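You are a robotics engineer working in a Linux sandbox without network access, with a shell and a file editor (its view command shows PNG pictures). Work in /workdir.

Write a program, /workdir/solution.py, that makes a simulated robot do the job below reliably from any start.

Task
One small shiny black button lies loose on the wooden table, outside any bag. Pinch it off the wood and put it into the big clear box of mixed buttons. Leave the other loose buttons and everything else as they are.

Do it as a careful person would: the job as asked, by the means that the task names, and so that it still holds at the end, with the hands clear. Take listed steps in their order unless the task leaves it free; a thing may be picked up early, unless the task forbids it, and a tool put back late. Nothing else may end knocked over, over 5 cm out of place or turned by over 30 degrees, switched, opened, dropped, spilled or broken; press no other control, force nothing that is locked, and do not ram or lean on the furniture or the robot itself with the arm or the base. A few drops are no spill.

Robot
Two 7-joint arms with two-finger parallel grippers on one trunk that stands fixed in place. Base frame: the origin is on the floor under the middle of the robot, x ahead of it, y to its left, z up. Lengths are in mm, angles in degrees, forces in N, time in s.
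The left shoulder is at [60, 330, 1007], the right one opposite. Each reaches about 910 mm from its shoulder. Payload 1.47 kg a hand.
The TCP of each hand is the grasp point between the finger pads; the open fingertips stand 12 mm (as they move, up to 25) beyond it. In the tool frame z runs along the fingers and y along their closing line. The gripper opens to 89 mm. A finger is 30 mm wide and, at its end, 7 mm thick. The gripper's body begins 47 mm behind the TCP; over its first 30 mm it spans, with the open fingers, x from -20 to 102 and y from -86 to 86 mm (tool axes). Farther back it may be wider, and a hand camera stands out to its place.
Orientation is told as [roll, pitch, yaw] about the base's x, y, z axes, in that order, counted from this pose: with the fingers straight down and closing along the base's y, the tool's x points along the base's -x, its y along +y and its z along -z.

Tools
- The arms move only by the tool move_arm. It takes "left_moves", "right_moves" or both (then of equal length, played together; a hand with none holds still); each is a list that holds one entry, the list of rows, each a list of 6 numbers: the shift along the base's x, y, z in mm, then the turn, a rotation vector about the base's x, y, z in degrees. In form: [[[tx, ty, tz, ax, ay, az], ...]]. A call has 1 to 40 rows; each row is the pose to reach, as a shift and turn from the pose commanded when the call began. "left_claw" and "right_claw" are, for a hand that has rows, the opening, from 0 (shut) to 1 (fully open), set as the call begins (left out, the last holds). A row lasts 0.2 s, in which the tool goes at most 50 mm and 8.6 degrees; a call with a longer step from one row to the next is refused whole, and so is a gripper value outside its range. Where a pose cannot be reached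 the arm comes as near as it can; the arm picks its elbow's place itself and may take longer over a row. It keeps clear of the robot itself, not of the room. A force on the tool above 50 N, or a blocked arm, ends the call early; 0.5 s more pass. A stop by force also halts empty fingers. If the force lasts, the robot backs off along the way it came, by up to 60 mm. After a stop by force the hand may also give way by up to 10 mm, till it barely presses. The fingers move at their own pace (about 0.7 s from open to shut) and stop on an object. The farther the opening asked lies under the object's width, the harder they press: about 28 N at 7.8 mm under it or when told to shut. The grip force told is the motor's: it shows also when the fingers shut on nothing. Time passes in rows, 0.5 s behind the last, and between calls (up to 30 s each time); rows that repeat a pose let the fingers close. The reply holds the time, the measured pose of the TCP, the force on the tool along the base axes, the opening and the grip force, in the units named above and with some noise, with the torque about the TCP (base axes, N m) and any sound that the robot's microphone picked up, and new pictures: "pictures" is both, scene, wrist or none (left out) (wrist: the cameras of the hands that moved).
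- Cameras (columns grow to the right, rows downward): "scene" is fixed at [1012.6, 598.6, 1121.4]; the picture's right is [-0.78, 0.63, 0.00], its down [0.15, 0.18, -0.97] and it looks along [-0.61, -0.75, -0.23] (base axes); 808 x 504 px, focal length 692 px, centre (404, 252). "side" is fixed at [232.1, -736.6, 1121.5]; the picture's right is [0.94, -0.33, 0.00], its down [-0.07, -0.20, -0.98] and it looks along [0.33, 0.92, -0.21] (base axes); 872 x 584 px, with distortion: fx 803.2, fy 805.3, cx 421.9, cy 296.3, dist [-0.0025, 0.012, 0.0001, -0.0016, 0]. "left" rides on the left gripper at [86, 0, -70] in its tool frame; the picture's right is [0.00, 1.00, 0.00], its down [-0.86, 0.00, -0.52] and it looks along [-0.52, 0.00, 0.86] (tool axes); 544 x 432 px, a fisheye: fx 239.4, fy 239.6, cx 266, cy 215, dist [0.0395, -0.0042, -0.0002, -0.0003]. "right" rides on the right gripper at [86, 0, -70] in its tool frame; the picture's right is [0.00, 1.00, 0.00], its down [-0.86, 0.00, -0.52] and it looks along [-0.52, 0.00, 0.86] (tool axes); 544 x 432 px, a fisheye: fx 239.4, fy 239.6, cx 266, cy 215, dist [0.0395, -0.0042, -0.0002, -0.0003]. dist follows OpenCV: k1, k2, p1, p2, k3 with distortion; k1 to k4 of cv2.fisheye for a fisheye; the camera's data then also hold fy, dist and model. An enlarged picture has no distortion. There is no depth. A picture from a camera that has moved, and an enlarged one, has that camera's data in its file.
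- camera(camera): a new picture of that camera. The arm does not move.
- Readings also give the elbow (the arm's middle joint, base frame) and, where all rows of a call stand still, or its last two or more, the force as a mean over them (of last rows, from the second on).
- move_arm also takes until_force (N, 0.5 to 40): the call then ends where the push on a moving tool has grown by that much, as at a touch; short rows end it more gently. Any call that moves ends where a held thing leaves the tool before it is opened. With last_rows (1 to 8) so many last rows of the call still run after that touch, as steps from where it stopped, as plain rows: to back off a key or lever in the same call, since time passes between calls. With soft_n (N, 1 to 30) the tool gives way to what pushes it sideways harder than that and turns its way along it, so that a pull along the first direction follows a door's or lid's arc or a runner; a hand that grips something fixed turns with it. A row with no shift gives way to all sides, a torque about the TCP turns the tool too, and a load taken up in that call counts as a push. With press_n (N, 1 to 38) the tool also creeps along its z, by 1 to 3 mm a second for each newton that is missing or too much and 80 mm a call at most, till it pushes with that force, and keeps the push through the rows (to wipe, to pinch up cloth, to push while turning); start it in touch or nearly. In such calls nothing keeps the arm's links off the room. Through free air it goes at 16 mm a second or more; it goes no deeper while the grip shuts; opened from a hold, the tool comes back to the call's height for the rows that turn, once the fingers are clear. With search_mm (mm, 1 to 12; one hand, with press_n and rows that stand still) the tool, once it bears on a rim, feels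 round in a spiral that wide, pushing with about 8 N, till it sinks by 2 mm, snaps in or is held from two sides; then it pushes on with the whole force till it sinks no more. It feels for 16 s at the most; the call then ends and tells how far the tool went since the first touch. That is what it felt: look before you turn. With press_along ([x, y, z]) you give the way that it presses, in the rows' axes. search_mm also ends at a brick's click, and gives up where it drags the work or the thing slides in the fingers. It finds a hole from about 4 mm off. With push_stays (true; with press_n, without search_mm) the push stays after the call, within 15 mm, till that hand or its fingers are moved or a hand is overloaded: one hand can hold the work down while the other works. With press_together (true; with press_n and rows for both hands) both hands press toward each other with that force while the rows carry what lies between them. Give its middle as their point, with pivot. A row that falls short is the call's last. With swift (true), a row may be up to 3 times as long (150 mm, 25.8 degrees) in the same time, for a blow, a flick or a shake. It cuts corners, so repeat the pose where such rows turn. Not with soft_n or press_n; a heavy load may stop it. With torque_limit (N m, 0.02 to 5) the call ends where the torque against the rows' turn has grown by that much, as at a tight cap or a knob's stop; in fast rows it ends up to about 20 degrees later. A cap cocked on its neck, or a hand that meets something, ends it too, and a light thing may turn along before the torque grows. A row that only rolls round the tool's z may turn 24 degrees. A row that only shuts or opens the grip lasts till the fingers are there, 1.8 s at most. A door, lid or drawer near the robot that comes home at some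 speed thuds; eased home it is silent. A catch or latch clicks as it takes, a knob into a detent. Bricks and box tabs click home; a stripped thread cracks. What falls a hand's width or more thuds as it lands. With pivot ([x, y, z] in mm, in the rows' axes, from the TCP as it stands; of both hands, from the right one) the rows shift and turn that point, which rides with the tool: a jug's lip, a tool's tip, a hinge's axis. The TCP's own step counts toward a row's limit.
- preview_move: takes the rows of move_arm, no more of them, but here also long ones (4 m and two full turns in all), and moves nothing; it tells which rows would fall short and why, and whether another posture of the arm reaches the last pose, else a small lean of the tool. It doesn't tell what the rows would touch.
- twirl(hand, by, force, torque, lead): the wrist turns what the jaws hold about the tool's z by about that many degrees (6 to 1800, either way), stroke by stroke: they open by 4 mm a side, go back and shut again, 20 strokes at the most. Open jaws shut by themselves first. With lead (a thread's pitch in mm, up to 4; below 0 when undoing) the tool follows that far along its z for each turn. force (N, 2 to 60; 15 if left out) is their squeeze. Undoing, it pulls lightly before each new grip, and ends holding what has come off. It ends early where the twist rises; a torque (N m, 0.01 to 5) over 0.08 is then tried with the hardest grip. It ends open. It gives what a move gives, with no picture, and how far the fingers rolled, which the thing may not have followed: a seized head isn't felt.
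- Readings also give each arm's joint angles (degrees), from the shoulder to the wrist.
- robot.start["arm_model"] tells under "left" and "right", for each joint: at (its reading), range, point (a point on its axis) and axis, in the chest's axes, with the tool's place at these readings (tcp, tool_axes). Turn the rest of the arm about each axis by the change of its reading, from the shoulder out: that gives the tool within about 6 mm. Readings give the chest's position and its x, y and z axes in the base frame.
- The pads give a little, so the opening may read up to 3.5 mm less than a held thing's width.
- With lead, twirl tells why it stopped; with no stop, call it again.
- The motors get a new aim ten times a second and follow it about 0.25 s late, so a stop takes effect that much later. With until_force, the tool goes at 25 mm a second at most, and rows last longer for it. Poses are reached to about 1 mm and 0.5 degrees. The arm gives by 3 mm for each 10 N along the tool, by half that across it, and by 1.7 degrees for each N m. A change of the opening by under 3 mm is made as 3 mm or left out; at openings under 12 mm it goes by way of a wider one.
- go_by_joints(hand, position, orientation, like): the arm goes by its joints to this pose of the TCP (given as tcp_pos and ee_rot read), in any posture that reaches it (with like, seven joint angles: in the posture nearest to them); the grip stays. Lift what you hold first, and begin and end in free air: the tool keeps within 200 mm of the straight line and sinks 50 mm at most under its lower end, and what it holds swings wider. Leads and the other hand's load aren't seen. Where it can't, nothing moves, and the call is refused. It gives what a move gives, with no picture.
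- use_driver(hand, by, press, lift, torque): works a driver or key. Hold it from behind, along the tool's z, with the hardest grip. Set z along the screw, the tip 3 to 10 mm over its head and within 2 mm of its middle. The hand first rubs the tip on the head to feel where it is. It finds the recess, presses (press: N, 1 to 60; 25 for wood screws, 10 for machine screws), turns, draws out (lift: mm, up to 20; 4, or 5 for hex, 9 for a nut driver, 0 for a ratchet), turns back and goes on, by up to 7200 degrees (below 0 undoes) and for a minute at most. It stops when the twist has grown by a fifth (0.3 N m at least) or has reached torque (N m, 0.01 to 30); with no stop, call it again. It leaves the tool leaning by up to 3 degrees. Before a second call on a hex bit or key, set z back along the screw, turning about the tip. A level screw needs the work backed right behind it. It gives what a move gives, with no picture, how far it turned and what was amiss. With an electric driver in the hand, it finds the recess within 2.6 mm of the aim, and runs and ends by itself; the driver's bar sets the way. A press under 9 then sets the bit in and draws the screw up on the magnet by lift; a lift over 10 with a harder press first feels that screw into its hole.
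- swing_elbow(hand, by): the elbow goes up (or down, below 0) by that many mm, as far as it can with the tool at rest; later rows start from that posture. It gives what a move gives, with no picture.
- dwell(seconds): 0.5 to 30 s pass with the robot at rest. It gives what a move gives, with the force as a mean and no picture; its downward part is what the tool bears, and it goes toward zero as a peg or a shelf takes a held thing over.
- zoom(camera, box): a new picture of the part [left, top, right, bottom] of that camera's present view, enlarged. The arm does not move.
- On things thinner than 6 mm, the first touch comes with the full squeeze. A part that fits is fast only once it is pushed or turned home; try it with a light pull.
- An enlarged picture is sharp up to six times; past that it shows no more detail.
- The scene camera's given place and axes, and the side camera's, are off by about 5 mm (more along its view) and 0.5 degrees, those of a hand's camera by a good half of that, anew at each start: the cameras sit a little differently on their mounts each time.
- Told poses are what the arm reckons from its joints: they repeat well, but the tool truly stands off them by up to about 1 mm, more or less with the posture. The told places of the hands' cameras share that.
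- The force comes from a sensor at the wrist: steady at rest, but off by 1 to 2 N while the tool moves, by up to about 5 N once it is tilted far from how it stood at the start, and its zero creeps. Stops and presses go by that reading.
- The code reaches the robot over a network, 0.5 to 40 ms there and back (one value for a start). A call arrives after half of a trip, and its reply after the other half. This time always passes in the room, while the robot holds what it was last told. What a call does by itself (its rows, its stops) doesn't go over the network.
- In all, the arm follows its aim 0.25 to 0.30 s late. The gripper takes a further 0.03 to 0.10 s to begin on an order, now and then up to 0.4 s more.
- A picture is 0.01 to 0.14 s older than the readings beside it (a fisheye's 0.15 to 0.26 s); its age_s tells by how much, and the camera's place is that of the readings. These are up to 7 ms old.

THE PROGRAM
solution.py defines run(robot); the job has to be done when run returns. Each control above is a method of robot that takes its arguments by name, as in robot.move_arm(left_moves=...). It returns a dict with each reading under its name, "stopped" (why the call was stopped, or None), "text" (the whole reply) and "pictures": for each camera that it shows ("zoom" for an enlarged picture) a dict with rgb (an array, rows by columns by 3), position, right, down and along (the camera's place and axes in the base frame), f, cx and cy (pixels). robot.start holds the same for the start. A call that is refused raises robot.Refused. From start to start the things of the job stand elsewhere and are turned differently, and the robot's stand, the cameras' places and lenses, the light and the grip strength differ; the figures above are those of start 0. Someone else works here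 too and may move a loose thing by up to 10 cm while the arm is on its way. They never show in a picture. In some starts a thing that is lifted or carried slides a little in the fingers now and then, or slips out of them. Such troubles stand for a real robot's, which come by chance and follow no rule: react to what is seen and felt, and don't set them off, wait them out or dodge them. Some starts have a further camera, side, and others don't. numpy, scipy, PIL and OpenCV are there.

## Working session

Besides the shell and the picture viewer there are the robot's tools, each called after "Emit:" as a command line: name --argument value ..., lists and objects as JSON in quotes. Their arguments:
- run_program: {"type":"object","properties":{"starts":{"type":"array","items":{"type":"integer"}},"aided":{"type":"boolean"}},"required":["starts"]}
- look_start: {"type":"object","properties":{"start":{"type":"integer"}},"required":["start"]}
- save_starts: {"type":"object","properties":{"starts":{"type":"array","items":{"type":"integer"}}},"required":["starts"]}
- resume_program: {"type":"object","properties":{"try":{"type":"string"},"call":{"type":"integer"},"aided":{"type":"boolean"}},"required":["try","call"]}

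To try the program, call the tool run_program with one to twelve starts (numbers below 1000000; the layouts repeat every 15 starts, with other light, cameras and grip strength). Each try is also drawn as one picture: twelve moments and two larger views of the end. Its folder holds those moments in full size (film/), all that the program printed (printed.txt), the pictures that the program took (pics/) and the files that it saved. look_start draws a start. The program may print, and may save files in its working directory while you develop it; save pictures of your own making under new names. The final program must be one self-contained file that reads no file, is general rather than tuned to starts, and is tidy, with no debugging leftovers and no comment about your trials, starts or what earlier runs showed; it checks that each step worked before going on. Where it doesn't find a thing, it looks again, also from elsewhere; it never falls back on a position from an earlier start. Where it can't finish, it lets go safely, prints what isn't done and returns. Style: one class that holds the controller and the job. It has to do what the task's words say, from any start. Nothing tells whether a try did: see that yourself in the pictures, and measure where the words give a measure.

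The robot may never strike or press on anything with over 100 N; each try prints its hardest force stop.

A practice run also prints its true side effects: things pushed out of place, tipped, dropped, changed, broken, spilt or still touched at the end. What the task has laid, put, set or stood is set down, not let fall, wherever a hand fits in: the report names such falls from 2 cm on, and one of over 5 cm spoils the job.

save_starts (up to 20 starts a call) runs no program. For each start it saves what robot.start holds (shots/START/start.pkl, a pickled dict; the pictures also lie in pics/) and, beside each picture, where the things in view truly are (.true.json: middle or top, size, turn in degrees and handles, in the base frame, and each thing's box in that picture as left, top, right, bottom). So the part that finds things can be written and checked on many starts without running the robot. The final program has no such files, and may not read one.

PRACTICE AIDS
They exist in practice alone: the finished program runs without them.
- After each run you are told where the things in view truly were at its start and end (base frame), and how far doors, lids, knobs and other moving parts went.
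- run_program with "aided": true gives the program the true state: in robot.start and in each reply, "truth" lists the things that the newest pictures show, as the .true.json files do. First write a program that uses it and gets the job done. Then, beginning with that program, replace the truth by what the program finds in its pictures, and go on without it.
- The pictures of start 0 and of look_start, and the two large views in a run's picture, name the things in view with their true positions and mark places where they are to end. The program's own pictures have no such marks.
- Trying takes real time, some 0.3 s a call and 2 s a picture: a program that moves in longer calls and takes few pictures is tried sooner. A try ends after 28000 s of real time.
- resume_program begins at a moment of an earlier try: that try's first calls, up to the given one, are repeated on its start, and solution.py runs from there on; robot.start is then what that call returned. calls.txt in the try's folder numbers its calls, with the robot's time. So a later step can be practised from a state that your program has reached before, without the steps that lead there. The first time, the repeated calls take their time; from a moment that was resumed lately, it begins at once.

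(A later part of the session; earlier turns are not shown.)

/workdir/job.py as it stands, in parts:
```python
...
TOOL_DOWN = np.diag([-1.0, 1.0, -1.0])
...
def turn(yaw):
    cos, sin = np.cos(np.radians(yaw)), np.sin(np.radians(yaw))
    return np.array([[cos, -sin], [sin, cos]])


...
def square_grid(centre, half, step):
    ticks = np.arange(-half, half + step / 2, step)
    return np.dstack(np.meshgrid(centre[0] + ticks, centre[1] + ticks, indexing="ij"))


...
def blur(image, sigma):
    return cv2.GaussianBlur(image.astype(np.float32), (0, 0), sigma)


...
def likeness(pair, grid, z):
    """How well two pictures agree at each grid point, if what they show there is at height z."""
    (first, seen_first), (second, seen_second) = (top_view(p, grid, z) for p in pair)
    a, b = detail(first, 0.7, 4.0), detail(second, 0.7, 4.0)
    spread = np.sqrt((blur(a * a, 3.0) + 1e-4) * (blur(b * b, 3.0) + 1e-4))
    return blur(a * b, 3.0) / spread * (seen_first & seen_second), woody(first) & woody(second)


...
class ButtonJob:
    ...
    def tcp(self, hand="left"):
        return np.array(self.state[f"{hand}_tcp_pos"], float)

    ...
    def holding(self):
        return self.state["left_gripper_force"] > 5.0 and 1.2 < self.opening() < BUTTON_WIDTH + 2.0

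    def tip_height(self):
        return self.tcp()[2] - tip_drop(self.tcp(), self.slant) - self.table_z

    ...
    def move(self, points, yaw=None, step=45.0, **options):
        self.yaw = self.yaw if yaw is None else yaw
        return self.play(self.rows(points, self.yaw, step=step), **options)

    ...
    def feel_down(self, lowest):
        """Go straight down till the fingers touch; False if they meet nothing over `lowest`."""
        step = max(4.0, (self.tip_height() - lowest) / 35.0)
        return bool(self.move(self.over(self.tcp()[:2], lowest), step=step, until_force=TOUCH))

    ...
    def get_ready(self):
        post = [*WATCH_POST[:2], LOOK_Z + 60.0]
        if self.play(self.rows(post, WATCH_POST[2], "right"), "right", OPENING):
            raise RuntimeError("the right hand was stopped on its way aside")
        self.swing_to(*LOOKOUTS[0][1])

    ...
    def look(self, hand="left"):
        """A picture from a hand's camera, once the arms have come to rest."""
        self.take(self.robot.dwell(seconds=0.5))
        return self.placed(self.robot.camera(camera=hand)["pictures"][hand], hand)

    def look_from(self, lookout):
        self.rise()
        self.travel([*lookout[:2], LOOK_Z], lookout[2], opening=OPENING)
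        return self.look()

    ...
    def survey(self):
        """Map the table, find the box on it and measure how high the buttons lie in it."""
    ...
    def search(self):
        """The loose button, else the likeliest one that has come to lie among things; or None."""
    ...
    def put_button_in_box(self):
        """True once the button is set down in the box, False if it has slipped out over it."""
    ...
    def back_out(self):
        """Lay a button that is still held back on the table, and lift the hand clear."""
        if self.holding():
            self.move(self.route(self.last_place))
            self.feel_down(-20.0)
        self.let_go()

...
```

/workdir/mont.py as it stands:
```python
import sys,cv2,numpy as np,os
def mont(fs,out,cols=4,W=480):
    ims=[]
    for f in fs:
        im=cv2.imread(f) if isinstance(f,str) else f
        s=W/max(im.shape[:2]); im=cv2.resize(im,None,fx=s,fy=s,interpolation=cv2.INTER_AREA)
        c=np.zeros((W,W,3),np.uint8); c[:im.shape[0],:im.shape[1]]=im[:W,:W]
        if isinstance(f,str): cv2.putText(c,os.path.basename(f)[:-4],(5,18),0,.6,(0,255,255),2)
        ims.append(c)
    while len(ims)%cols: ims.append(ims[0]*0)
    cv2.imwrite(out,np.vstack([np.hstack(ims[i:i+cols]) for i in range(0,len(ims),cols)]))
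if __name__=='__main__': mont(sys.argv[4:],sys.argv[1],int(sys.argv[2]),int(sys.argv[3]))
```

View /workdir/v/m.png

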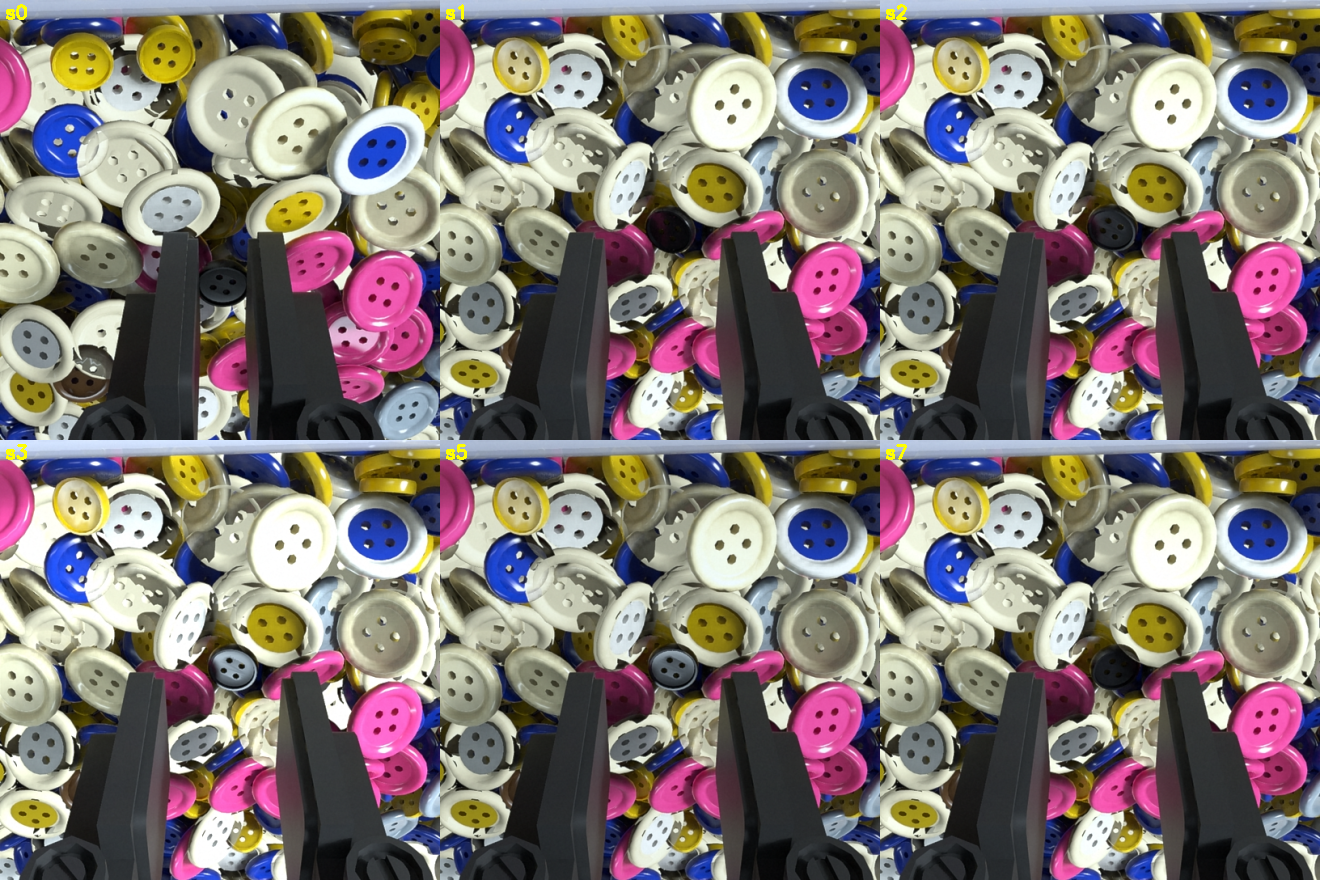

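```bash
cd /workdir && cat > t71.py <<'EOF'
import json, numpy as np, cv2, sys, glob, os, re
from job import *
def load(f):
    m = json.load(open(f)); p = {k: (np.array(v) if isinstance(v, list) else v) for k, v in m.items()}
    p["rgb"] = cv2.imread(f[:-5] + ".png")[..., ::-1].copy(); p["tool"] = Rotation.from_euler("z", 45, degrees=True).as_matrix() @ TOOL_DOWN; return p
for d in sorted(glob.glob("runs/05[012349]_start*") + glob.glob("runs/06[01]_start*")):
    calls = [l.split() for l in open(d + "/calls.txt") if l[0].isdigit()]
    T = [float(c[1]) for c in calls]
    holds = [T[i] for i in range(1, len(T)) if calls[i][3] == "dwell" and 10 <= T[i] - T[i - 1] < 12]
    if not holds: print(d[5:], "no hold"); continue
    fr = sorted(glob.glob(d + "/film/*.png")); ts = [float(re.search(r"_(\d+)s", f).group(1)) for f in fr]
    cand = [f for f, t in zip(fr, ts) if abs(t - holds[0]) < 0.51]
    if not cand: print(d[5:], "no frame"); continue
    a, b, c = [cv2.imread(f).astype(float) for f in (fr[0], cand[0], fr[-1])]
    # the heap = pixels that are strongly coloured blue/pink and differ between the first and last frames
    hsv = cv2.cvtColor(a.astype(np.uint8), cv2.COLOR_BGR2HSV)
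    g = lambda im: (lambda x: blur(x, 0.7) - blur(x, 2.5))(np.log(im.mean(-1) + 10))
    A, B, C = g(a), g(b), g(c)
    ncc = lambda x, y: blur(x * y, 5) / np.sqrt((blur(x * x, 5) + 1e-4) * (blur(y * y, 5) + 1e-4))
    heap = (blur(A * A, 5) > 0.008) & (blur(C * C, 5) > 0.008) & (blur(B * B, 5) > 0.008) & (ncc(A, C) < 0.6)
    print(d[5:], heap.sum(), "first~hold %.2f  hold~last %.2f" % (np.median(ncc(A, B)[heap]), np.median(ncc(B, C)[heap])), "ASLEEP" if np.median(ncc(A, B)[heap]) > 0.7 else "")
EOF
python3 t71.py 2>&1 | grep -v Warn | awk '{printf "%s | ", $0; if (NR%2==0) print ""}' | sed 's/first~hold//g; s/hold~last//g; s/_start/ /g'
```

```text
050 140 no hold | 050 141 no frame | 
050 142 7890  0.69   0.26  | 050 143 no frame | 
050 144 7580  0.22   0.79  | 050 145 no hold | 
050 146 2279  0.50   0.24  | 050 147 8836  0.21   0.82  | 
050 148 3341  0.18   0.82  | 050 149 8678  0.85   0.26 ASLEEP | 
050 150 2446  0.61   0.22  | 050 151 9812  0.71   0.40 ASLEEP | 
051 200 4096  0.63   0.55  | 051 201 8165  0.82   0.27 ASLEEP | 
051 202 no hold | 051 203 5118  0.30   0.32  | 
051 204 10079  0.31   0.77  | 051 205 no hold | 
051 206 no hold | 051 207 8485  0.83   0.32 ASLEEP | 
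051 208 7825  0.76   0.41 ASLEEP | 051 209 4418  0.49   0.31  | 
051 210 9024  0.75   0.31 ASLEEP | 051 211 4043  0.68   0.34  | 
052 152 6528  0.80   0.22 ASLEEP | 052 153 10255  0.19   0.85  | 
052 154 4720  0.42   0.86  | 052 155 5200  0.20   0.90  | 
052 156 8003  0.17   0.87  | 052 157 8285  0.78   0.23 ASLEEP | 
052 158 7791  0.84   0.16 ASLEEP | 052 159 5986  0.22   0.89  | 
052 160 8371  0.21   0.78  | 052 161 4331  0.34   0.92  | 
052 162 7320  0.82   0.34 ASLEEP | 052 163 2170  0.32   0.93  | 
053 164 9048  0.45   0.54  | 053 165 5936  0.87   0.21 ASLEEP | 
053 166 8506  0.28   0.82  | 053 167 5998  0.80   0.43 ASLEEP | 
053 168 no hold | 053 169 6552  0.25   0.85  | 
053 170 4681  0.57   0.54  | 053 171 8882  0.81   0.33 ASLEEP | 
053 172 11183  0.85   0.30 ASLEEP | 053 173 2990  0.16   0.69  | 
053 174 8239  0.65   0.48  | 053 175 10226  0.20   0.84  | 
054 212 7503  0.76   0.36 ASLEEP | 054 213 7159  0.69   0.22  | 
054 214 no hold | 054 215 3033  0.17   0.86  | 
054 216 7381  0.26   0.82  | 054 217 no hold | 
054 218 10256  0.26   0.76  | 054 219 no hold | 
054 220 3808  0.45   0.30  | 054 221 3391  0.62   0.64  | 
054 222 7413  0.39   0.82  | 054 223 2132  0.35   0.63  | 
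059 176 6136  0.52   0.56  | 059 177 11431  0.77   0.17 ASLEEP | 
059 178 3447  0.85   0.18 ASLEEP | 059 179 11910  0.82   0.33 ASLEEP | 
059 180 3054  0.77   0.28 ASLEEP | 059 181 3550  0.62   0.19  | 
059 182 5128  0.60   0.53  | 059 183 9524  0.86   0.18 ASLEEP | 
059 184 4513  0.51   0.57  | 059 185 4039  0.44   0.66  | 
059 186 8088  0.70   0.37 ASLEEP | 059 187 9371  0.18   0.78  | 
060 224 7013  0.79   0.22 ASLEEP | 060 225 12183  0.86   0.23 ASLEEP | 
060 226 11052  0.85   0.22 ASLEEP | 060 227 6931  0.43   0.56  | 
060 228 no hold | 060 229 5096  0.28   0.78  | 
060 230 5012  0.40   0.77  | 060 231 11126  0.84   0.25 ASLEEP | 
060 232 7046  0.23   0.17  | 060 233 7937  0.75   0.43 ASLEEP | 
060 234 9826  0.21   0.86  | 060 235 9544  0.73   0.19 ASLEEP | 
061 236 no hold | 061 237 7625  0.83   0.30 ASLEEP | 
061 238 4208  0.50   0.56  | 061 239 5259  0.81   0.23 ASLEEP | 
061 240 7589  0.81   0.27 ASLEEP | 061 241 no frame | 
061 242 5424  0.64   0.51  | 061 243 9295  0.77   0.20 ASLEEP | 
061 244 6848  0.72   0.41 ASLEEP | 061 245 no frame | 
061 246 6764  0.62   0.41  | 061 247 8534  0.78   0.24 ASLEEP | 
```

```bash
cd /workdir && for f in exp11.py exp12.py exp13.py; do echo "== $f"; cat $f | cut -c1-230; done; for d in runs/04[3-9]_*; do echo "$d: $(head -c 200 $d/printed.txt | tr '\n' ' ')"; done | cut -c1-200 | head -70
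```

```text
== exp11.py

import pickle
def run(robot):
    j = ButtonJob(robot); j.get_ready(); j.survey(); out = []
    def pair():
        P = []
        for l in j.lookouts:
            p = j.look_from(l); P.append(j.enlarge(p, j.box[0], 75.0, j.seen_z + 58))
        out.append((P, j.box, j.seen_z, j.heap_top))
    pair(); j.settle_heap(); pair()
    pickle.dump(out, open("pairs.pkl", "wb"))
    j.move([300.0, 620.0, 1150.0], 150.0)
== exp12.py
def run(robot):
    j = X(robot); j.begin(); h = j.graze()
    j.feel_down(h - 6); print(f"h={h - 6:.0f} F={j.state['left_contact_force'][2]} still", j.series(4, 8.0), end=" ")
    def wig(): j.play([[0.7, 0.7, 0, 0, 0, 0], [0] * 6] * 19)
    print("wiggle", j.series(5, 0.6, wig), end=" ")
    j.rise(step=5.0); j.wait_for_rest(); j.measure_heap([j.look_from(l) for l in j.lookouts]); print(f"top={j.heap_top:.0f}", end=" ")
    j.place(); j.end()
== exp13.py
import pickle
class Y(ButtonJob):
    def take(self, reply):
        ButtonJob.take(self, reply)
        b = [t for t in reply.get("truth") or [] if t["name"] == "small button" and t["size"][0] == 12.0]
        if b and reply.get("time_s"):
            b = b * 2
            self.rec.append((reply["time_s"], *b[0]["centre"], b[0]["tilt"], *b[1]["centre"], b[1]["tilt"]))
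    def true_pinch(self, k):
        self.look_from(LOOKOUTS[0][1]); self.look(); self.stay()
        place = np.array(self.rec[-1][1 + 4 * k:3 + 4 * k]); self.last_place = place
        if self.outside_box(place) < -12 or self.rec[-1][3 + 4 * k] < 730 or self.rec[-1][3 + 4 * k] > 748: return None
        pic = self.enlarge(self.look(), place, 70.0, self.table_z)
        if pic is None: return None
        yaw, offset = self.plan_pinch({"place": place, "picture": pic, "on_edge": False, "axis": np.zeros(2)})
        if k:
            self.travel(self.over(place - tool_plane(yaw) @ [offset, 0.0], HOVER), yaw); self.feel_down(-20)
            if self.tip_height() > 4: self.missed_yaws.append(yaw); return False
        elif not self.straddle(place, yaw, offset): self.missed_yaws.append(yaw); return False
        self.squeeze()
        if self.holding() and self.opening() > 8: return True
        self.missed_yaws.append(yaw); return False
    def one(self, k, spot, tamp, gap, hold=10.0, T=30):
        self.missed_yaws = []
        for _ in range(4 if k == 0 else 3):
            r = self.true_pinch(k)
            if r is None: return "none"
            if spot is not None: self.landing = np.array(spot, float) + np.random.default_rng().uniform(-4, 4, 2)
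            if r and self.carry(): break
            self.let_go()
        else: return "nopinch"
        self.feel_down(self.heap_top + tamp)
        if gap != tamp: self.move(self.over(self.tcp()[:2], self.heap_top + gap))
        if hold: self.take(self.robot.dwell(seconds=hold))
        i = len(self.rec) - 1; late = "" if self.holding() else " late slip"
        self.let_go(); self.travel([*LOOKOUTS[0][1][:2], LOOK_Z], 45.0)
        n = len(self.rec) - i
        for _ in range(T): self.take(self.robot.dwell(seconds=0.5))
        R = np.array(self.rec[i:]); P = R[:, 1 + 4 * k:4 + 4 * k]; tilt = R[:, 4 + 4 * k]
        d = np.linalg.norm(np.diff(P, axis=0), axis=1); dt = np.abs(np.diff(tilt))
        s = "".join("!" if v > 40 else "X" if v >= 9.5 else str(int(round(v))) if v > 1.5 else "," if v > 0 or t > 1 else "." for v, t in zip(d, dt))
        L = np.c_[(P[:, :2] - self.box[0]) @ turn(self.box[1]), P[:, 2] - 740]
        self.marks.append((k, i, len(self.rec)))
        import re; s = re.sub(r"[.,]{4,}", lambda m: f"({len(m[0])}:{m[0].count(',')})", s)
        return f"{s} " + ">".join(",".join(f"{v:.0f}" for v in L[j]) for j in (0, -1)) + f" {min(tilt[-1], 180 - tilt[-1]):.0f}d" + late + (" GONE" if len(R) < n + T else "")
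    def go(self, variants):
        self.rec, self.marks = [], []; self.get_ready(); self.survey()
        try:
            for k, v in enumerate(variants):
                print(self.one(k, *v))
        finally:
            pickle.dump((self.rec, self.marks, self.box), open("y.pkl", "wb"))
        self.rise(); self.move([300.0, 620.0, 1150.0], 150.0)
runs/043_start77: 0 67 none 1 59 nopinch 
runs/043_start78: 0 70 X,..|3,3,,...,,.,,,,,,,82,,.......... 4,16,76>10,28,55 1 61 nopinch 
runs/043_start79: 0 75 X,.,|..,...,.......,..,.,,,.,,......5 7,29,86>13,34,45 1 68 nopinch 
runs/043_start80: 0 70 X,,,|..,.,...,..........,............ -24,-24,74>-29,-22,52 1 62 8,...|....,,.......................... -44,16,66>-48,19,59 
runs/043_start81: 0 70 none 1 69 X,.,|...! 12,11,76>79,53,50 
runs/043_start82: 0 71 nopinch 1 65 .....|................................ -138,107,1>-138,107,1 
runs/044_start83: 0 70 37..|.,.,.....,,,...,..,..,...,...,,, 1,12,60>0,13,55 1 70 nopinch 
runs/044_start84: 0 71 !.,,|................................ 11,1,61>-28,-17,52 1 71 nopinch 
runs/044_start85: 0 69 XXX,|,,.....,...,,,,.,,,,.,,,...,,2.. -25,-26,54>-37,-57,27 1 69 nopinch 
runs/044_start86: 0 71 22..|................................ 9,10,62>8,8,62 1 71 nopinch 
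runs/044_start87: 0 69 none 1 69 nopinch 
runs/044_start88: 0 69 6X,7|.,,2,,,,,.,,......,.,........... 12,12,60>22,3,47 1 69 nopinch 
runs/045_start0: 
runs/046_start82: 1.5 24.5 [693.1, 109.5, 767.4] 1.5 27.7 [692.1, 109.3, 795.5] None 1.5 28.4 [692.2, 109.2, 795.9] None 
runs/047_start112: Done: the black button is in the box. at 10,13 z 72>59 d 14,0,0,1 t=5.1 
runs/047_start89: Done: the black button is in the box. at 11,15 z 75>59 d 13,1,1,1 t=5.1 
runs/047_start90: Not done: the black button is not in the box, since it could not be pinched where it lies. carry:NO(h=84 w=0.0 out=-26) pinch:NO(h=78 w=24.0 out=13) pinch:NO(h=6 w=24.0 out=20) pinch
runs/047_start91: Done: the black button is in the box. at 7,10 z 68>56 d 17,1,1,1 t=5.8 
runs/047_start92: Done: the black button is in the box. carry:NO(h=73 w=0.0 out=49) at 5,12 z 80>59 d 21,1,1,1 t=5.8 
runs/047_start93: Not done: the black button is not in the box, since it could not be pinched where it lies. table_is_clear:NO(h=273 w=23.9 out=107) pinch:NO(h=4 w=23.9 out=17) pinch:NO(h=6 w=23.9 out
runs/047_start94: Done: the black button is in the box. at 9,20 z 78>55 d 22,0,1,1 t=6.2 
runs/047_start95: Done: the black button is in the box. at -32,-23 z 68>53 d 14,1,1,0 t=5.8 
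runs/047_start96: Done: the black button is in the box. carry:NO(h=38 w=0.0 out=103) at 7,15 z 72>57 d 16,1,1,0 t=5.9 
runs/047_start97: Done: the black button is in the box. at 9,8 z 77>57 d 19,1,0,1 t=6.3 
runs/047_start98: Done: the black button is in the box. at 5,11 z 71>59 d 12,0,1,0 t=5.6 
runs/047_start99: Done: the black button is in the box. at 9,1 z 73>57 d 18,4,0,0 t=5.8 
runs/048_start120: nopinch nopinch 
runs/048_start121: X(32:13) -23,-26,68>-27,-24,52 23d nopinch 
runs/048_start122: X(4:1)2,2,,X4(21:6) -19,-25,76>-33,-16,54 58d X2,,2(29:9) 20,-12,80>34,-11,53 63d 
runs/048_start124: X(32:8) -19,-14,70>-25,-17,51 25d X2(15:3)!(15:15) 22,-17,74>-16,-61,52 27d 
runs/048_start127: X(32:12) -18,-23,73>-14,-22,51 17d nopinch 
runs/048_start128: X(32:3) -22,-24,74>-15,-26,42 65d nopinch 
runs/048_start129: none nopinch 
runs/048_start131: X(32:2) -17,-24,73>-15,-22,53 16d nopinch 
runs/048_start133: X(32:3) -20,-24,68>-28,-19,52 23d nopinch 
runs/048_start134: X(32:13) -18,-20,74>-29,-21,52 22d nopinch 
runs/048_start135: X(32:5) -25,-19,66>-26,-17,52 5d X,.6(17:8)2(12:3) 15,-20,67>12,-26,52 54d 
runs/048_start136: none X(33:5) 15,-19,69>19,-23,56 28d 
runs/049_start122: X(62:24) -20,-21,75>-22,-22,54 28d 
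runs/049_start128: X!XXX(8:6)54(48:1) -19,-22,71>71,67,16 47d 
runs/049_start134: X(62:2) -17,-20,73>-16,-24,53 46d 
runs/049_start135: 2(62:4) -22,-25,55>-22,-23,54 41d late slip 
runs/049_start79: X(62:11) -12,-18,75>-32,-24,56 72d 
runs/049_start80: X(62:6) -22,-26,68>-25,-26,55 64d 
runs/049_start83: X,3(60:21) -29,-24,70>-37,-28,44 42d 
runs/049_start84: (63:10) -24,-37,57>-25,-38,56 43d late slip 
runs/049_start86: X4(14:9)2(46:1) -14,-22,71>-20,-24,51 22d 
runs/049_start89: X33(21:8)82(37:23) -15,-22,68>-15,-24,54 35d 
runs/049_start94: none 
runs/049_start99: none 
```

```bash
cd /workdir && cat > exp17.py <<'EOF'


import pickle
class W(ButtonJob):
    def take(self, reply):
        ButtonJob.take(self, reply)
        b = [t for t in reply.get("truth") or [] if t["name"] == "small button" and t["size"][0] == 12.0]
        if b and reply.get("time_s"): self.rec.append((reply["time_s"], *b[0]["centre"], b[0]["tilt"]))
    def view(self):
        p = self.look(); return p
    def lower_to_heap(self):
        dip, lift, hold = self.var
        a = self.view()
        touched = self.feel_down(self.heap_top - dip)
        self.t_touch = self.state["time_s"]
        if lift: self.move(self.tcp() + [0.0, 0.0, lift])
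        if hold: self.take(self.robot.dwell(seconds=hold))
        b = self.view()
        g = square_grid(self.tcp()[:2], 50.0, 0.7)
        ag = np.array([likeness([a, b], g, self.table_z + z)[0] for z in (45, 52, 59, 66)]).max(0)
        self.note += f" ncc={np.median(ag[ag != 0]):.2f} h={self.tip_height():.0f}" + (" FORCE" if touched else "") + ("" if self.holding() else " lateslip")
    def table_is_clear(self):
        i = len(self.rec) - 3
        self.look_from(self.lookouts[1])
        while self.state["time_s"] < self.rec[i][0] + WATCH: self.take(self.robot.dwell(seconds=0.5))
        R = np.array(self.rec[i:]); d = np.linalg.norm(np.diff(R[:, 1:4], axis=0), axis=1); t = R[1:, 0] - R[0, 0]
        L = np.c_[(R[:, 1:3] - self.box[0]) @ turn(self.box[1]), R[:, 3] - 740]
        self.note += " " + ">".join(",".join(f"{v:.0f}" for v in L[j]) for j in (0, -1)) + " | " + " ".join(f"{a:.0f}s:{b:.0f}" for a, b in zip(t, d) if b >= 2.5) + (" THUD" if self.thud else "")
        pickle.dump((self.var, self.note, R, self.box), open("w.pkl", "wb"))
        return True
def run(robot):
    j = W(robot); j.rec = []; j.var = VARIANTS[np.random.default_rng().integers(len(VARIANTS))]; j.note = f"{j.var}"
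    try:
        j.get_ready(); j.survey(); j.put_button_in_box()
    except RuntimeError as e: j.note += str(e); j.back_out()
    print(j.note)
    j.move([300.0, 620.0, 1150.0], 150.0)
EOF
cat job.py exp17.py > solution.py; printf 'WATCH = 80\nVARIANTS = [(12, 6, 10)]\n' >> solution.py; python3 -c "import solution"
```

```text
(no output)
```

Emit:
run_program --starts '[1000,1001,1002,1003,1004,1005,1006,1007,1008,1009,1010,1011]' --aided true

```text
start 1000: the program ran to its end; ended at 139 s after 115 calls; force stops 0; side effects: none; picture: runs/064_start1000/film.png
truly, at the start (base frame, mm): small button middle [428.0, 274.0, 741.0], turned 79.0 degrees; button box middle [722.0, 0.0, 779.0], turned -44.0 degrees; baseball cap middle [578.0, 387.0, 768.0]; zip bag middle [581.0, 195.0, 740.0]; large button middle [608.0, 114.0, 742.0], turned 52.0 degrees; large button middle [625.0, 142.0, 742.0], turned 12.0 degrees; large button middle [652.0, 157.0, 742.0], turned -28.0 degrees
truly, at the end (base frame, mm): small button middle [703.0, -9.0, 795.0], turned 81.0 degrees; button box middle [722.0, 0.0, 779.0], turned -44.0 degrees
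(12, 6, 10) ncc=0.36 h=62 lateslip -12,-17,61>-5,-18,55 | 1s:13

start 1001: the program ran to its end; ended at 139 s after 115 calls; force stops 0; side effects: none; picture: runs/064_start1001/film.png
truly, at the start (base frame, mm): small button middle [455.0, 189.0, 741.0], turned 50.0 degrees; button box middle [722.0, -71.0, 779.0], turned -44.0 degrees; baseball cap middle [578.0, 316.0, 768.0]; zip bag middle [581.0, 124.0, 740.0]; large button middle [608.0, 43.0, 742.0], turned 52.0 degrees; large button middle [625.0, 71.0, 742.0], turned 12.0 degrees; large button middle [652.0, 87.0, 742.0], turned -28.0 degrees; small button middle [692.0, 108.0, 741.0], turned 79.0 degrees; zip bag middle [720.0, 133.0, 741.0]; zip bag middle [752.0, 209.0, 741.0]; zip bag middle [752.0, 191.0, 740.0]
truly, at the end (base frame, mm): small button middle [695.0, -75.0, 793.0], turned 40.0 degrees; button box middle [722.0, -71.0, 779.0], turned -44.0 degrees
(12, 6, 10) ncc=0.93 h=65 -18,-22,70>-16,-21,53 | 1s:15

start 1002: the program ran to its end; ended at 166 s after 143 calls; force stops 0; side effects: small button was let fall 2 cm into its place; picture: runs/064_start1002/film.png
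truly, at the start (base frame, mm): small button middle [538.0, 53.0, 741.0], turned -79.0 degrees; button box middle [722.0, -71.0, 779.0], turned -44.0 degrees; large button middle [608.0, 43.0, 742.0], turned 52.0 degrees; large button middle [625.0, 71.0, 742.0], turned 12.0 degrees; zip bag middle [581.0, 124.0, 740.0]; large button middle [652.0, 87.0, 742.0], turned -28.0 degrees; baseball cap middle [578.0, 316.0, 768.0]
truly, at the end (base frame, mm): small button middle [686.0, -62.0, 793.0], turned -176.0 degrees; button box middle [722.0, -71.0, 779.0], turned -44.0 degrees
(12, 6, 10) ncc=0.47 h=62 -18,-22,67>-28,-14,53 | 1s:17

start 1003: the program ran to its end; ended at 141 s after 112 calls; force stops 0; side effects: none; picture: runs/064_start1003/film.png
truly, at the start (base frame, mm): small button middle [401.0, 169.0, 741.0], turned -130.0 degrees; button box middle [687.0, -106.0, 779.0], turned -44.0 degrees; baseball cap middle [542.0, 281.0, 768.0]; zip bag middle [546.0, 89.0, 740.0]
truly, at the end (base frame, mm): small button middle [647.0, -100.0, 792.0], turned -132.0 degrees; button box middle [687.0, -106.0, 779.0], turned -44.0 degrees
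(12, 6, 10) ncc=0.94 h=65 -19,-22,68>-27,-20,52 | 1s:17

start 1004: the program ran to its end; ended at 140 s after 112 calls; force stops 0; side effects: spilled 4 ml or g; something was spilt; picture: runs/064_start1004/film.png
truly, at the start (base frame, mm): small button middle [421.0, 186.0, 741.0], turned -65.0 degrees; button box middle [722.0, -70.0, 779.0], turned -44.0 degrees; baseball cap middle [577.0, 317.0, 768.0]; zip bag middle [581.0, 124.0, 740.0]; large button middle [608.0, 44.0, 742.0], turned 52.0 degrees
truly, at the end (base frame, mm): small button middle [671.0, -55.0, 792.0], turned 118.0 degrees; button box middle [722.0, -70.0, 779.0], turned -44.0 degrees
(12, 6, 10) ncc=0.54 h=62 -18,-20,67>-44,-24,52 | 1s:17 13s:11 19s:6

start 1005: the program ran to its end; ended at 141 s after 119 calls; force stops 0; side effects: none; picture: runs/064_start1005/film.png
truly, at the start (base frame, mm): small button middle [443.0, 164.0, 741.0], turned 13.0 degrees; button box middle [652.0, -70.0, 779.0], turned -44.0 degrees; large button middle [538.0, 44.0, 742.0], turned 52.0 degrees; baseball cap middle [507.0, 317.0, 768.0]; large button middle [554.0, 71.0, 742.0], turned 12.0 degrees; large button middle [581.0, 87.0, 742.0], turned -28.0 degrees; zip bag middle [511.0, 124.0, 740.0]
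truly, at the end (base frame, mm): small button middle [613.0, -59.0, 792.0], turned -17.0 degrees; button box middle [652.0, -70.0, 779.0], turned -44.0 degrees
(12, 6, 10) ncc=0.42 h=62 -22,-20,64>-24,-19,52 | 1s:12

start 1006: the program ran to its end; ended at 144 s after 119 calls; force stops 0; side effects: none; picture: runs/064_start1006/film.png
truly, at the start (base frame, mm): small button middle [395.0, 206.0, 741.0], turned 1.0 degrees; button box middle [652.0, -70.0, 779.0], turned -44.0 degrees; baseball cap middle [507.0, 317.0, 768.0]; zip bag middle [511.0, 124.0, 740.0]; large button middle [538.0, 44.0, 742.0], turned 52.0 degrees; large button middle [554.0, 71.0, 742.0], turned 12.0 degrees; large button middle [581.0, 87.0, 742.0], turned -28.0 degrees; small button middle [621.0, 109.0, 741.0], turned 79.0 degrees; zip bag middle [649.0, 133.0, 741.0]; zip bag middle [681.0, 209.0, 741.0]; zip bag middle [681.0, 191.0, 740.0]; large button middle [708.0, 40.0, 742.0], turned 110.0 degrees; zip bag middle [705.0, 124.0, 743.0]; zip bag middle [713.0, 235.0, 742.0]
truly, at the end (base frame, mm): small button middle [604.0, -51.0, 787.0], turned 80.0 degrees; button box middle [652.0, -70.0, 779.0], turned -44.0 degrees
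(12, 6, 10) ncc=0.35 h=59 -22,-20,60>-39,-22,47 | 1s:17

start 1007: the program ran to its end; ended at 140 s after 118 calls; force stops 0; side effects: none; picture: runs/064_start1007/film.png
truly, at the start (base frame, mm): small button middle [536.0, 95.0, 741.0], turned 137.0 degrees; button box middle [722.0, -71.0, 779.0], turned -44.0 degrees; zip bag middle [581.0, 124.0, 740.0]
truly, at the end (base frame, mm): small button middle [695.0, -75.0, 795.0], turned 108.0 degrees; button box middle [722.0, -71.0, 779.0], turned -44.0 degrees
(12, 6, 10) ncc=0.90 h=64 -17,-22,68>-15,-19,55 | 1s:13

start 1008: the program ran to its end; ended at 141 s after 114 calls; force stops 0; side effects: something was spilt; picture: runs/064_start1008/film.png
truly, at the start (base frame, mm): small button middle [439.0, 176.0, 741.0], turned 110.0 degrees; button box middle [687.0, -35.0, 779.0], turned -44.0 degrees; baseball cap middle [542.0, 352.0, 768.0]; zip bag middle [546.0, 160.0, 740.0]; large button middle [590.0, 107.0, 742.0], turned 12.0 degrees; large button middle [573.0, 79.0, 742.0], turned 52.0 degrees; large button middle [616.0, 122.0, 742.0], turned -28.0 degrees; small button middle [656.0, 144.0, 741.0], turned 79.0 degrees; zip bag middle [685.0, 169.0, 741.0]; zip bag middle [716.0, 244.0, 741.0]; zip bag middle [716.0, 227.0, 740.0]
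truly, at the end (base frame, mm): small button middle [651.0, -31.0, 793.0], turned 157.0 degrees; button box middle [687.0, -35.0, 779.0], turned -44.0 degrees
(12, 6, 10) ncc=0.48 h=63 -22,-22,64>-26,-24,53 | 1s:11

start 1009: the program ran to its end; ended at 121 s after 103 calls; force stops 0; side effects: small button was let fall 4 cm into its place; picture: runs/064_start1009/film.png
truly, at the start (base frame, mm): small button middle [474.0, 209.0, 741.0], turned -42.0 degrees; button box middle [722.0, -70.0, 779.0], turned -44.0 degrees; baseball cap middle [577.0, 317.0, 768.0]; zip bag middle [581.0, 124.0, 740.0]; large button middle [608.0, 44.0, 742.0], turned 52.0 degrees; large button middle [625.0, 71.0, 742.0], turned 12.0 degrees
truly, at the end (base frame, mm): small button middle [672.0, -16.0, 780.0], turned -96.0 degrees; button box middle [722.0, -70.0, 779.0], turned -44.0 degrees
(12, 6, 10) -77,6,47>-70,5,40 | 9s:3

start 1010: the program ran to its end; ended at 144 s after 119 calls; force stops 0; side effects: none; picture: runs/064_start1010/film.png
truly, at the start (base frame, mm): small button middle [415.0, 275.0, 741.0], turned 134.0 degrees; button box middle [722.0, 0.0, 779.0], turned -44.0 degrees; baseball cap middle [578.0, 387.0, 768.0]; zip bag middle [581.0, 195.0, 740.0]; large button middle [625.0, 142.0, 742.0], turned 12.0 degrees; large button middle [608.0, 114.0, 742.0], turned 52.0 degrees; large button middle [652.0, 157.0, 742.0], turned -28.0 degrees
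truly, at the end (base frame, mm): small button middle [684.0, 4.0, 793.0], turned -130.0 degrees; button box middle [722.0, 0.0, 779.0], turned -44.0 degrees
(12, 6, 10) ncc=0.44 h=65 lateslip -31,-23,54>-32,-22,53 |

start 1011: the program ran to its end; ended at 147 s after 128 calls; force stops 0; side effects: none; picture: runs/064_start1011/film.png
truly, at the start (base frame, mm): small button middle [641.0, 251.0, 741.0], turned 159.0 degrees; button box middle [687.0, -35.0, 779.0], turned -44.0 degrees; baseball cap middle [542.0, 352.0, 768.0]; zip bag middle [546.0, 160.0, 740.0]; large button middle [590.0, 107.0, 742.0], turned 12.0 degrees; large button middle [616.0, 122.0, 742.0], turned -28.0 degrees; large button middle [573.0, 79.0, 742.0], turned 52.0 degrees; small button middle [656.0, 144.0, 741.0], turned 79.0 degrees; zip bag middle [685.0, 169.0, 741.0]; zip bag middle [716.0, 244.0, 741.0]; zip bag middle [716.0, 227.0, 740.0]; zip bag middle [748.0, 271.0, 742.0]; bag of a few white buttons middle [767.0, 320.0, 743.0], turned -45.0 degrees
truly, at the end (base frame, mm): small button middle [663.0, -19.0, 792.0], turned -59.0 degrees; button box middle [687.0, -35.0, 779.0], turned -44.0 degrees
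(12, 6, 10) ncc=0.95 h=66 -22,-19,67>-30,-2,52 | 1s:13 8s:3 51s:23
```

```bash
cd /workdir && rm -f v/m.png; ls runs/064_start1004/film runs/064_start1008/film | tr '\n' ' '; python3 - <<'EOF'
import glob, cv2, numpy as np
from mont import mont
from job import *
ims = []
for d in ("runs/064_start1004", "runs/064_start1008"):
    fs = sorted(glob.glob(d + "/film/*.png")); a = cv2.imread(fs[0]); print(a.shape)
    for f in [fs[0], fs[4], fs[5], fs[-1]]:
        im = cv2.imread(f); im = cv2.resize(im, None, fx=2, fy=2); cv2.putText(im, f[-20:], (5, 20), 0, .7, (0, 255, 255), 2); ims.append(im)
cv2.imwrite("v/m.png", np.vstack([np.hstack(ims[i:i+2]) for i in range(0, 8, 2)]))
EOF
```

```text
runs/064_start1004/film: 00_0s.png 01_11s.png 02_28s.png 03_45s.png 04_62s.png 05_72s.png 06_82s.png 07_93s.png 08_103s.png 09_115s.png 10_129s.png 11_140s.png  runs/064_start1008/film: 00_0s.png 01_12s.png 02_29s.png 03_44s.png 04_60s.png 05_71s.png 06_81s.png 07_91s.png 08_101s.png 09_114s.png 10_127s.png 11_141s.png (400, 640, 3)
(400, 640, 3)
```

View /workdir/v/m.png

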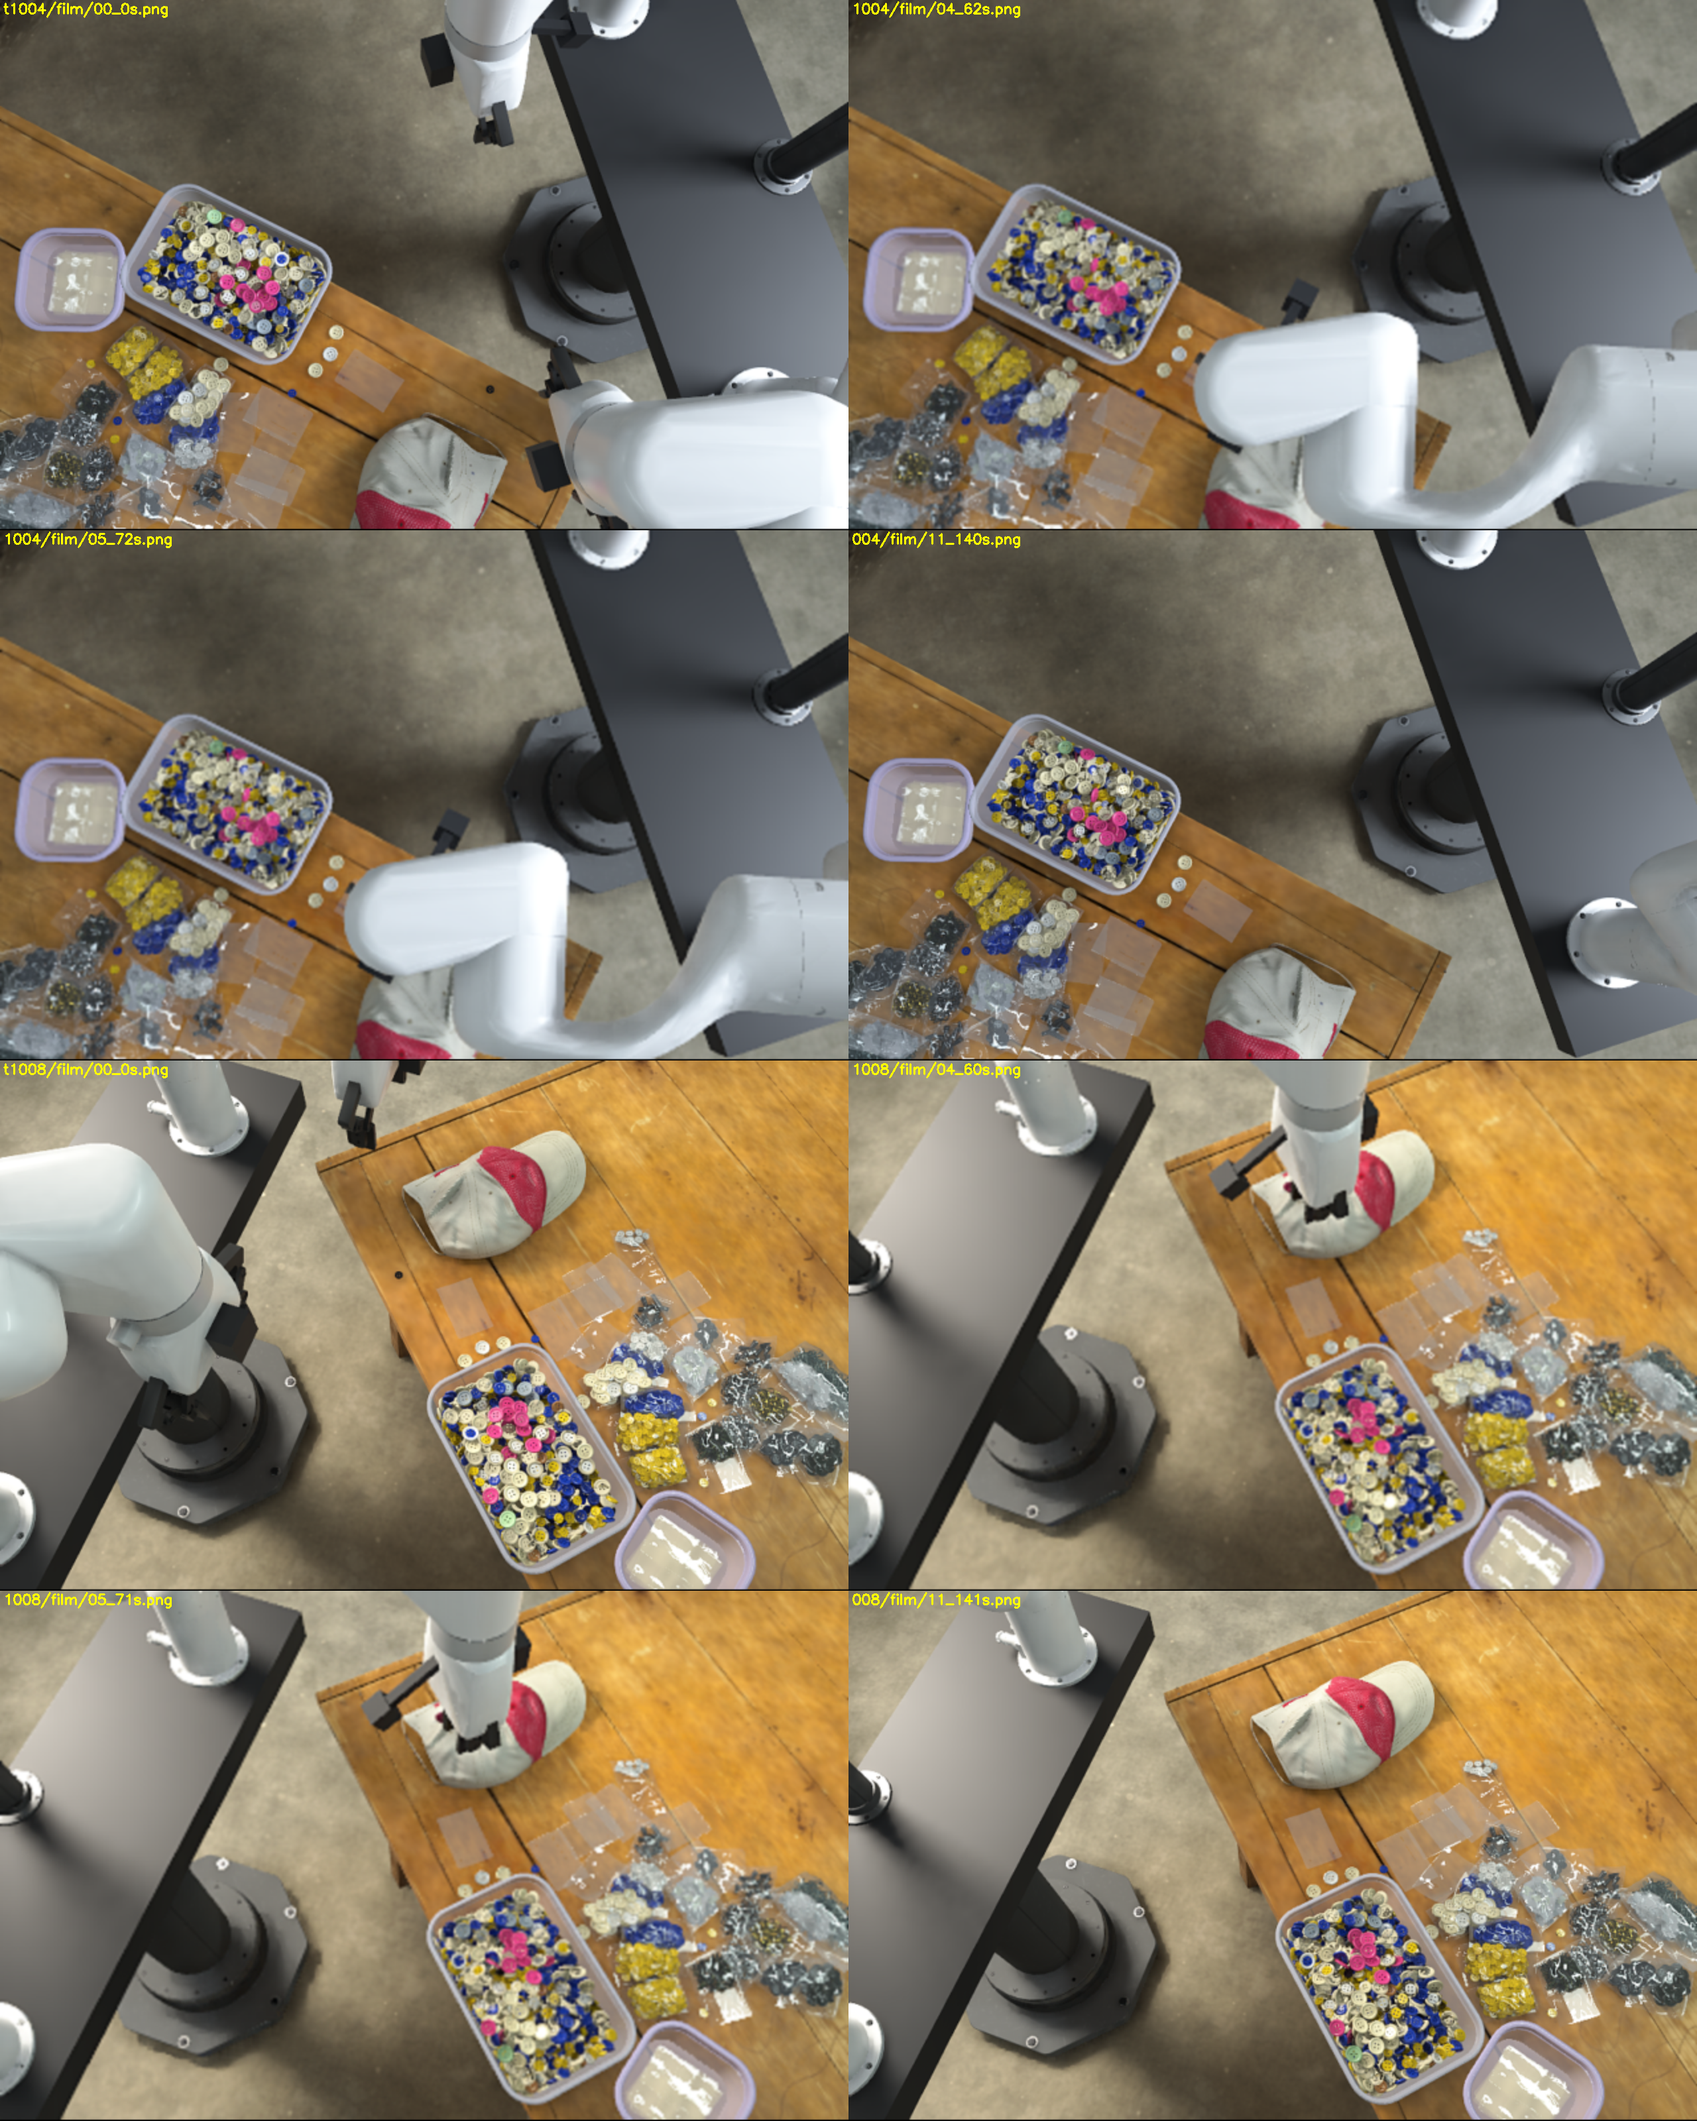

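```bash
cd /workdir && for d in 1004 1008; do sed -n 26,46p runs/064_start$d/calls.txt | tr '\n' ';'; echo; awk '$2>94 && $2<98' runs/064_start$d/calls.txt | tr '\n' ';'; echo; done; echo 'def run(robot): pass' > solution.py
```

```text
26 39.8 s dwell;27 39.8 s camera;28 42.1 s dwell;29 42.2 s camera;30 44.8 s move_arm;31 45.5 s move_arm;32 56.0 s dwell;33 57.1 s dwell;34 57.1 s camera;35 58.1 s move_arm;36 59.3 s move_arm;37 61.6 s move_arm;38 62.6 s dwell;39 62.7 s camera;40 63.7 s dwell;41 64.8 s dwell;42 65.8 s dwell;43 66.8 s dwell;44 67.9 s dwell;45 68.9 s dwell;46 69.9 s dwell;
70 94.7 s dwell;71 95.8 s dwell;72 96.8 s dwell;73 97.8 s dwell;
26 39.8 s dwell;27 39.9 s camera;28 42.1 s dwell;29 42.1 s camera;30 43.9 s move_arm;31 44.6 s move_arm;32 55.2 s dwell;33 56.2 s dwell;34 56.2 s camera;35 57.2 s move_arm;36 58.4 s move_arm;37 60.4 s move_arm;38 61.4 s dwell;39 61.4 s camera;40 62.4 s dwell;41 63.5 s dwell;42 64.5 s dwell;43 65.5 s dwell;44 66.5 s dwell;45 67.5 s dwell;46 68.6 s dwell;
71 94.2 s dwell;72 95.2 s dwell;73 96.2 s dwell;74 97.2 s dwell;
```

Emit:
resume_program --try "064_start1004" --call 38 --aided true

```text
start 1004: the program ran to its end; ended at 63 s after 0 calls; force stops 0; side effects: spilled 4 ml or g; something was spilt; button black does not stay where it was left; picture: runs/065_start1004/film.png
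truly, at the start (base frame, mm): small button middle [421.0, 186.0, 741.0], turned -65.0 degrees; button box middle [722.0, -70.0, 779.0], turned -44.0 degrees; baseball cap middle [577.0, 317.0, 768.0]; zip bag middle [581.0, 124.0, 740.0]; large button middle [608.0, 44.0, 742.0], turned 52.0 degrees
truly, at the end (base frame, mm): small button middle [681.0, -69.0, 794.0], turned -44.0 degrees; button box middle [722.0, -70.0, 779.0], turned -44.0 degrees; zip bag middle [581.0, 124.0, 740.0]; baseball cap middle [577.0, 317.0, 768.0]; large button middle [625.0, 71.0, 742.0], turned 12.0 degrees; large button middle [608.0, 44.0, 742.0], turned 52.0 degrees; large button middle [652.0, 87.0, 742.0], turned -28.0 degrees; small button middle [692.0, 109.0, 741.0], turned 79.0 degrees; zip bag middle [720.0, 133.0, 741.0]; zip bag middle [752.0, 191.0, 740.0]; zip bag middle [752.0, 209.0, 741.0]; zip bag middle [776.0, 124.0, 743.0]; zip bag middle [783.0, 235.0, 742.0]; large button middle [778.0, 40.0, 742.0], turned 110.0 degrees; bag of large cream buttons middle [822.0, 84.0, 753.0], turned -45.0 degrees; bag of a few white buttons middle [802.0, 285.0, 743.0], turned -45.0 degrees
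```

Emit:
resume_program --try "064_start1008" --call 38 --aided true

```text
start 1008: the program ran to its end; ended at 61 s after 0 calls; force stops 0; side effects: something was spilt; picture: runs/066_start1008/film.png
truly, at the start (base frame, mm): small button middle [439.0, 176.0, 741.0], turned 110.0 degrees; button box middle [687.0, -35.0, 779.0], turned -44.0 degrees; baseball cap middle [542.0, 352.0, 768.0]; zip bag middle [546.0, 160.0, 740.0]; large button middle [590.0, 107.0, 742.0], turned 12.0 degrees; large button middle [573.0, 79.0, 742.0], turned 52.0 degrees; large button middle [616.0, 122.0, 742.0], turned -28.0 degrees; small button middle [656.0, 144.0, 741.0], turned 79.0 degrees; zip bag middle [685.0, 169.0, 741.0]; zip bag middle [716.0, 244.0, 741.0]; zip bag middle [716.0, 227.0, 740.0]
truly, at the end (base frame, mm): small button middle [651.0, -28.0, 793.0], turned 108.0 degrees; button box middle [687.0, -35.0, 779.0], turned -44.0 degrees; zip bag middle [546.0, 160.0, 740.0]; large button middle [590.0, 107.0, 742.0], turned 12.0 degrees; large button middle [573.0, 79.0, 742.0], turned 52.0 degrees; large button middle [616.0, 122.0, 742.0], turned -28.0 degrees; small button middle [656.0, 144.0, 741.0], turned 79.0 degrees; baseball cap middle [542.0, 352.0, 768.0]; zip bag middle [685.0, 169.0, 741.0]; zip bag middle [716.0, 227.0, 740.0]; zip bag middle [716.0, 244.0, 741.0]; zip bag middle [741.0, 159.0, 743.0]; large button middle [743.0, 75.0, 742.0], turned 110.0 degrees; bag of large cream buttons middle [787.0, 119.0, 753.0], turned -45.0 degrees; zip bag middle [748.0, 271.0, 742.0]; bag of blue buttons middle [804.0, 152.0, 746.0], turned -45.0 degrees
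```

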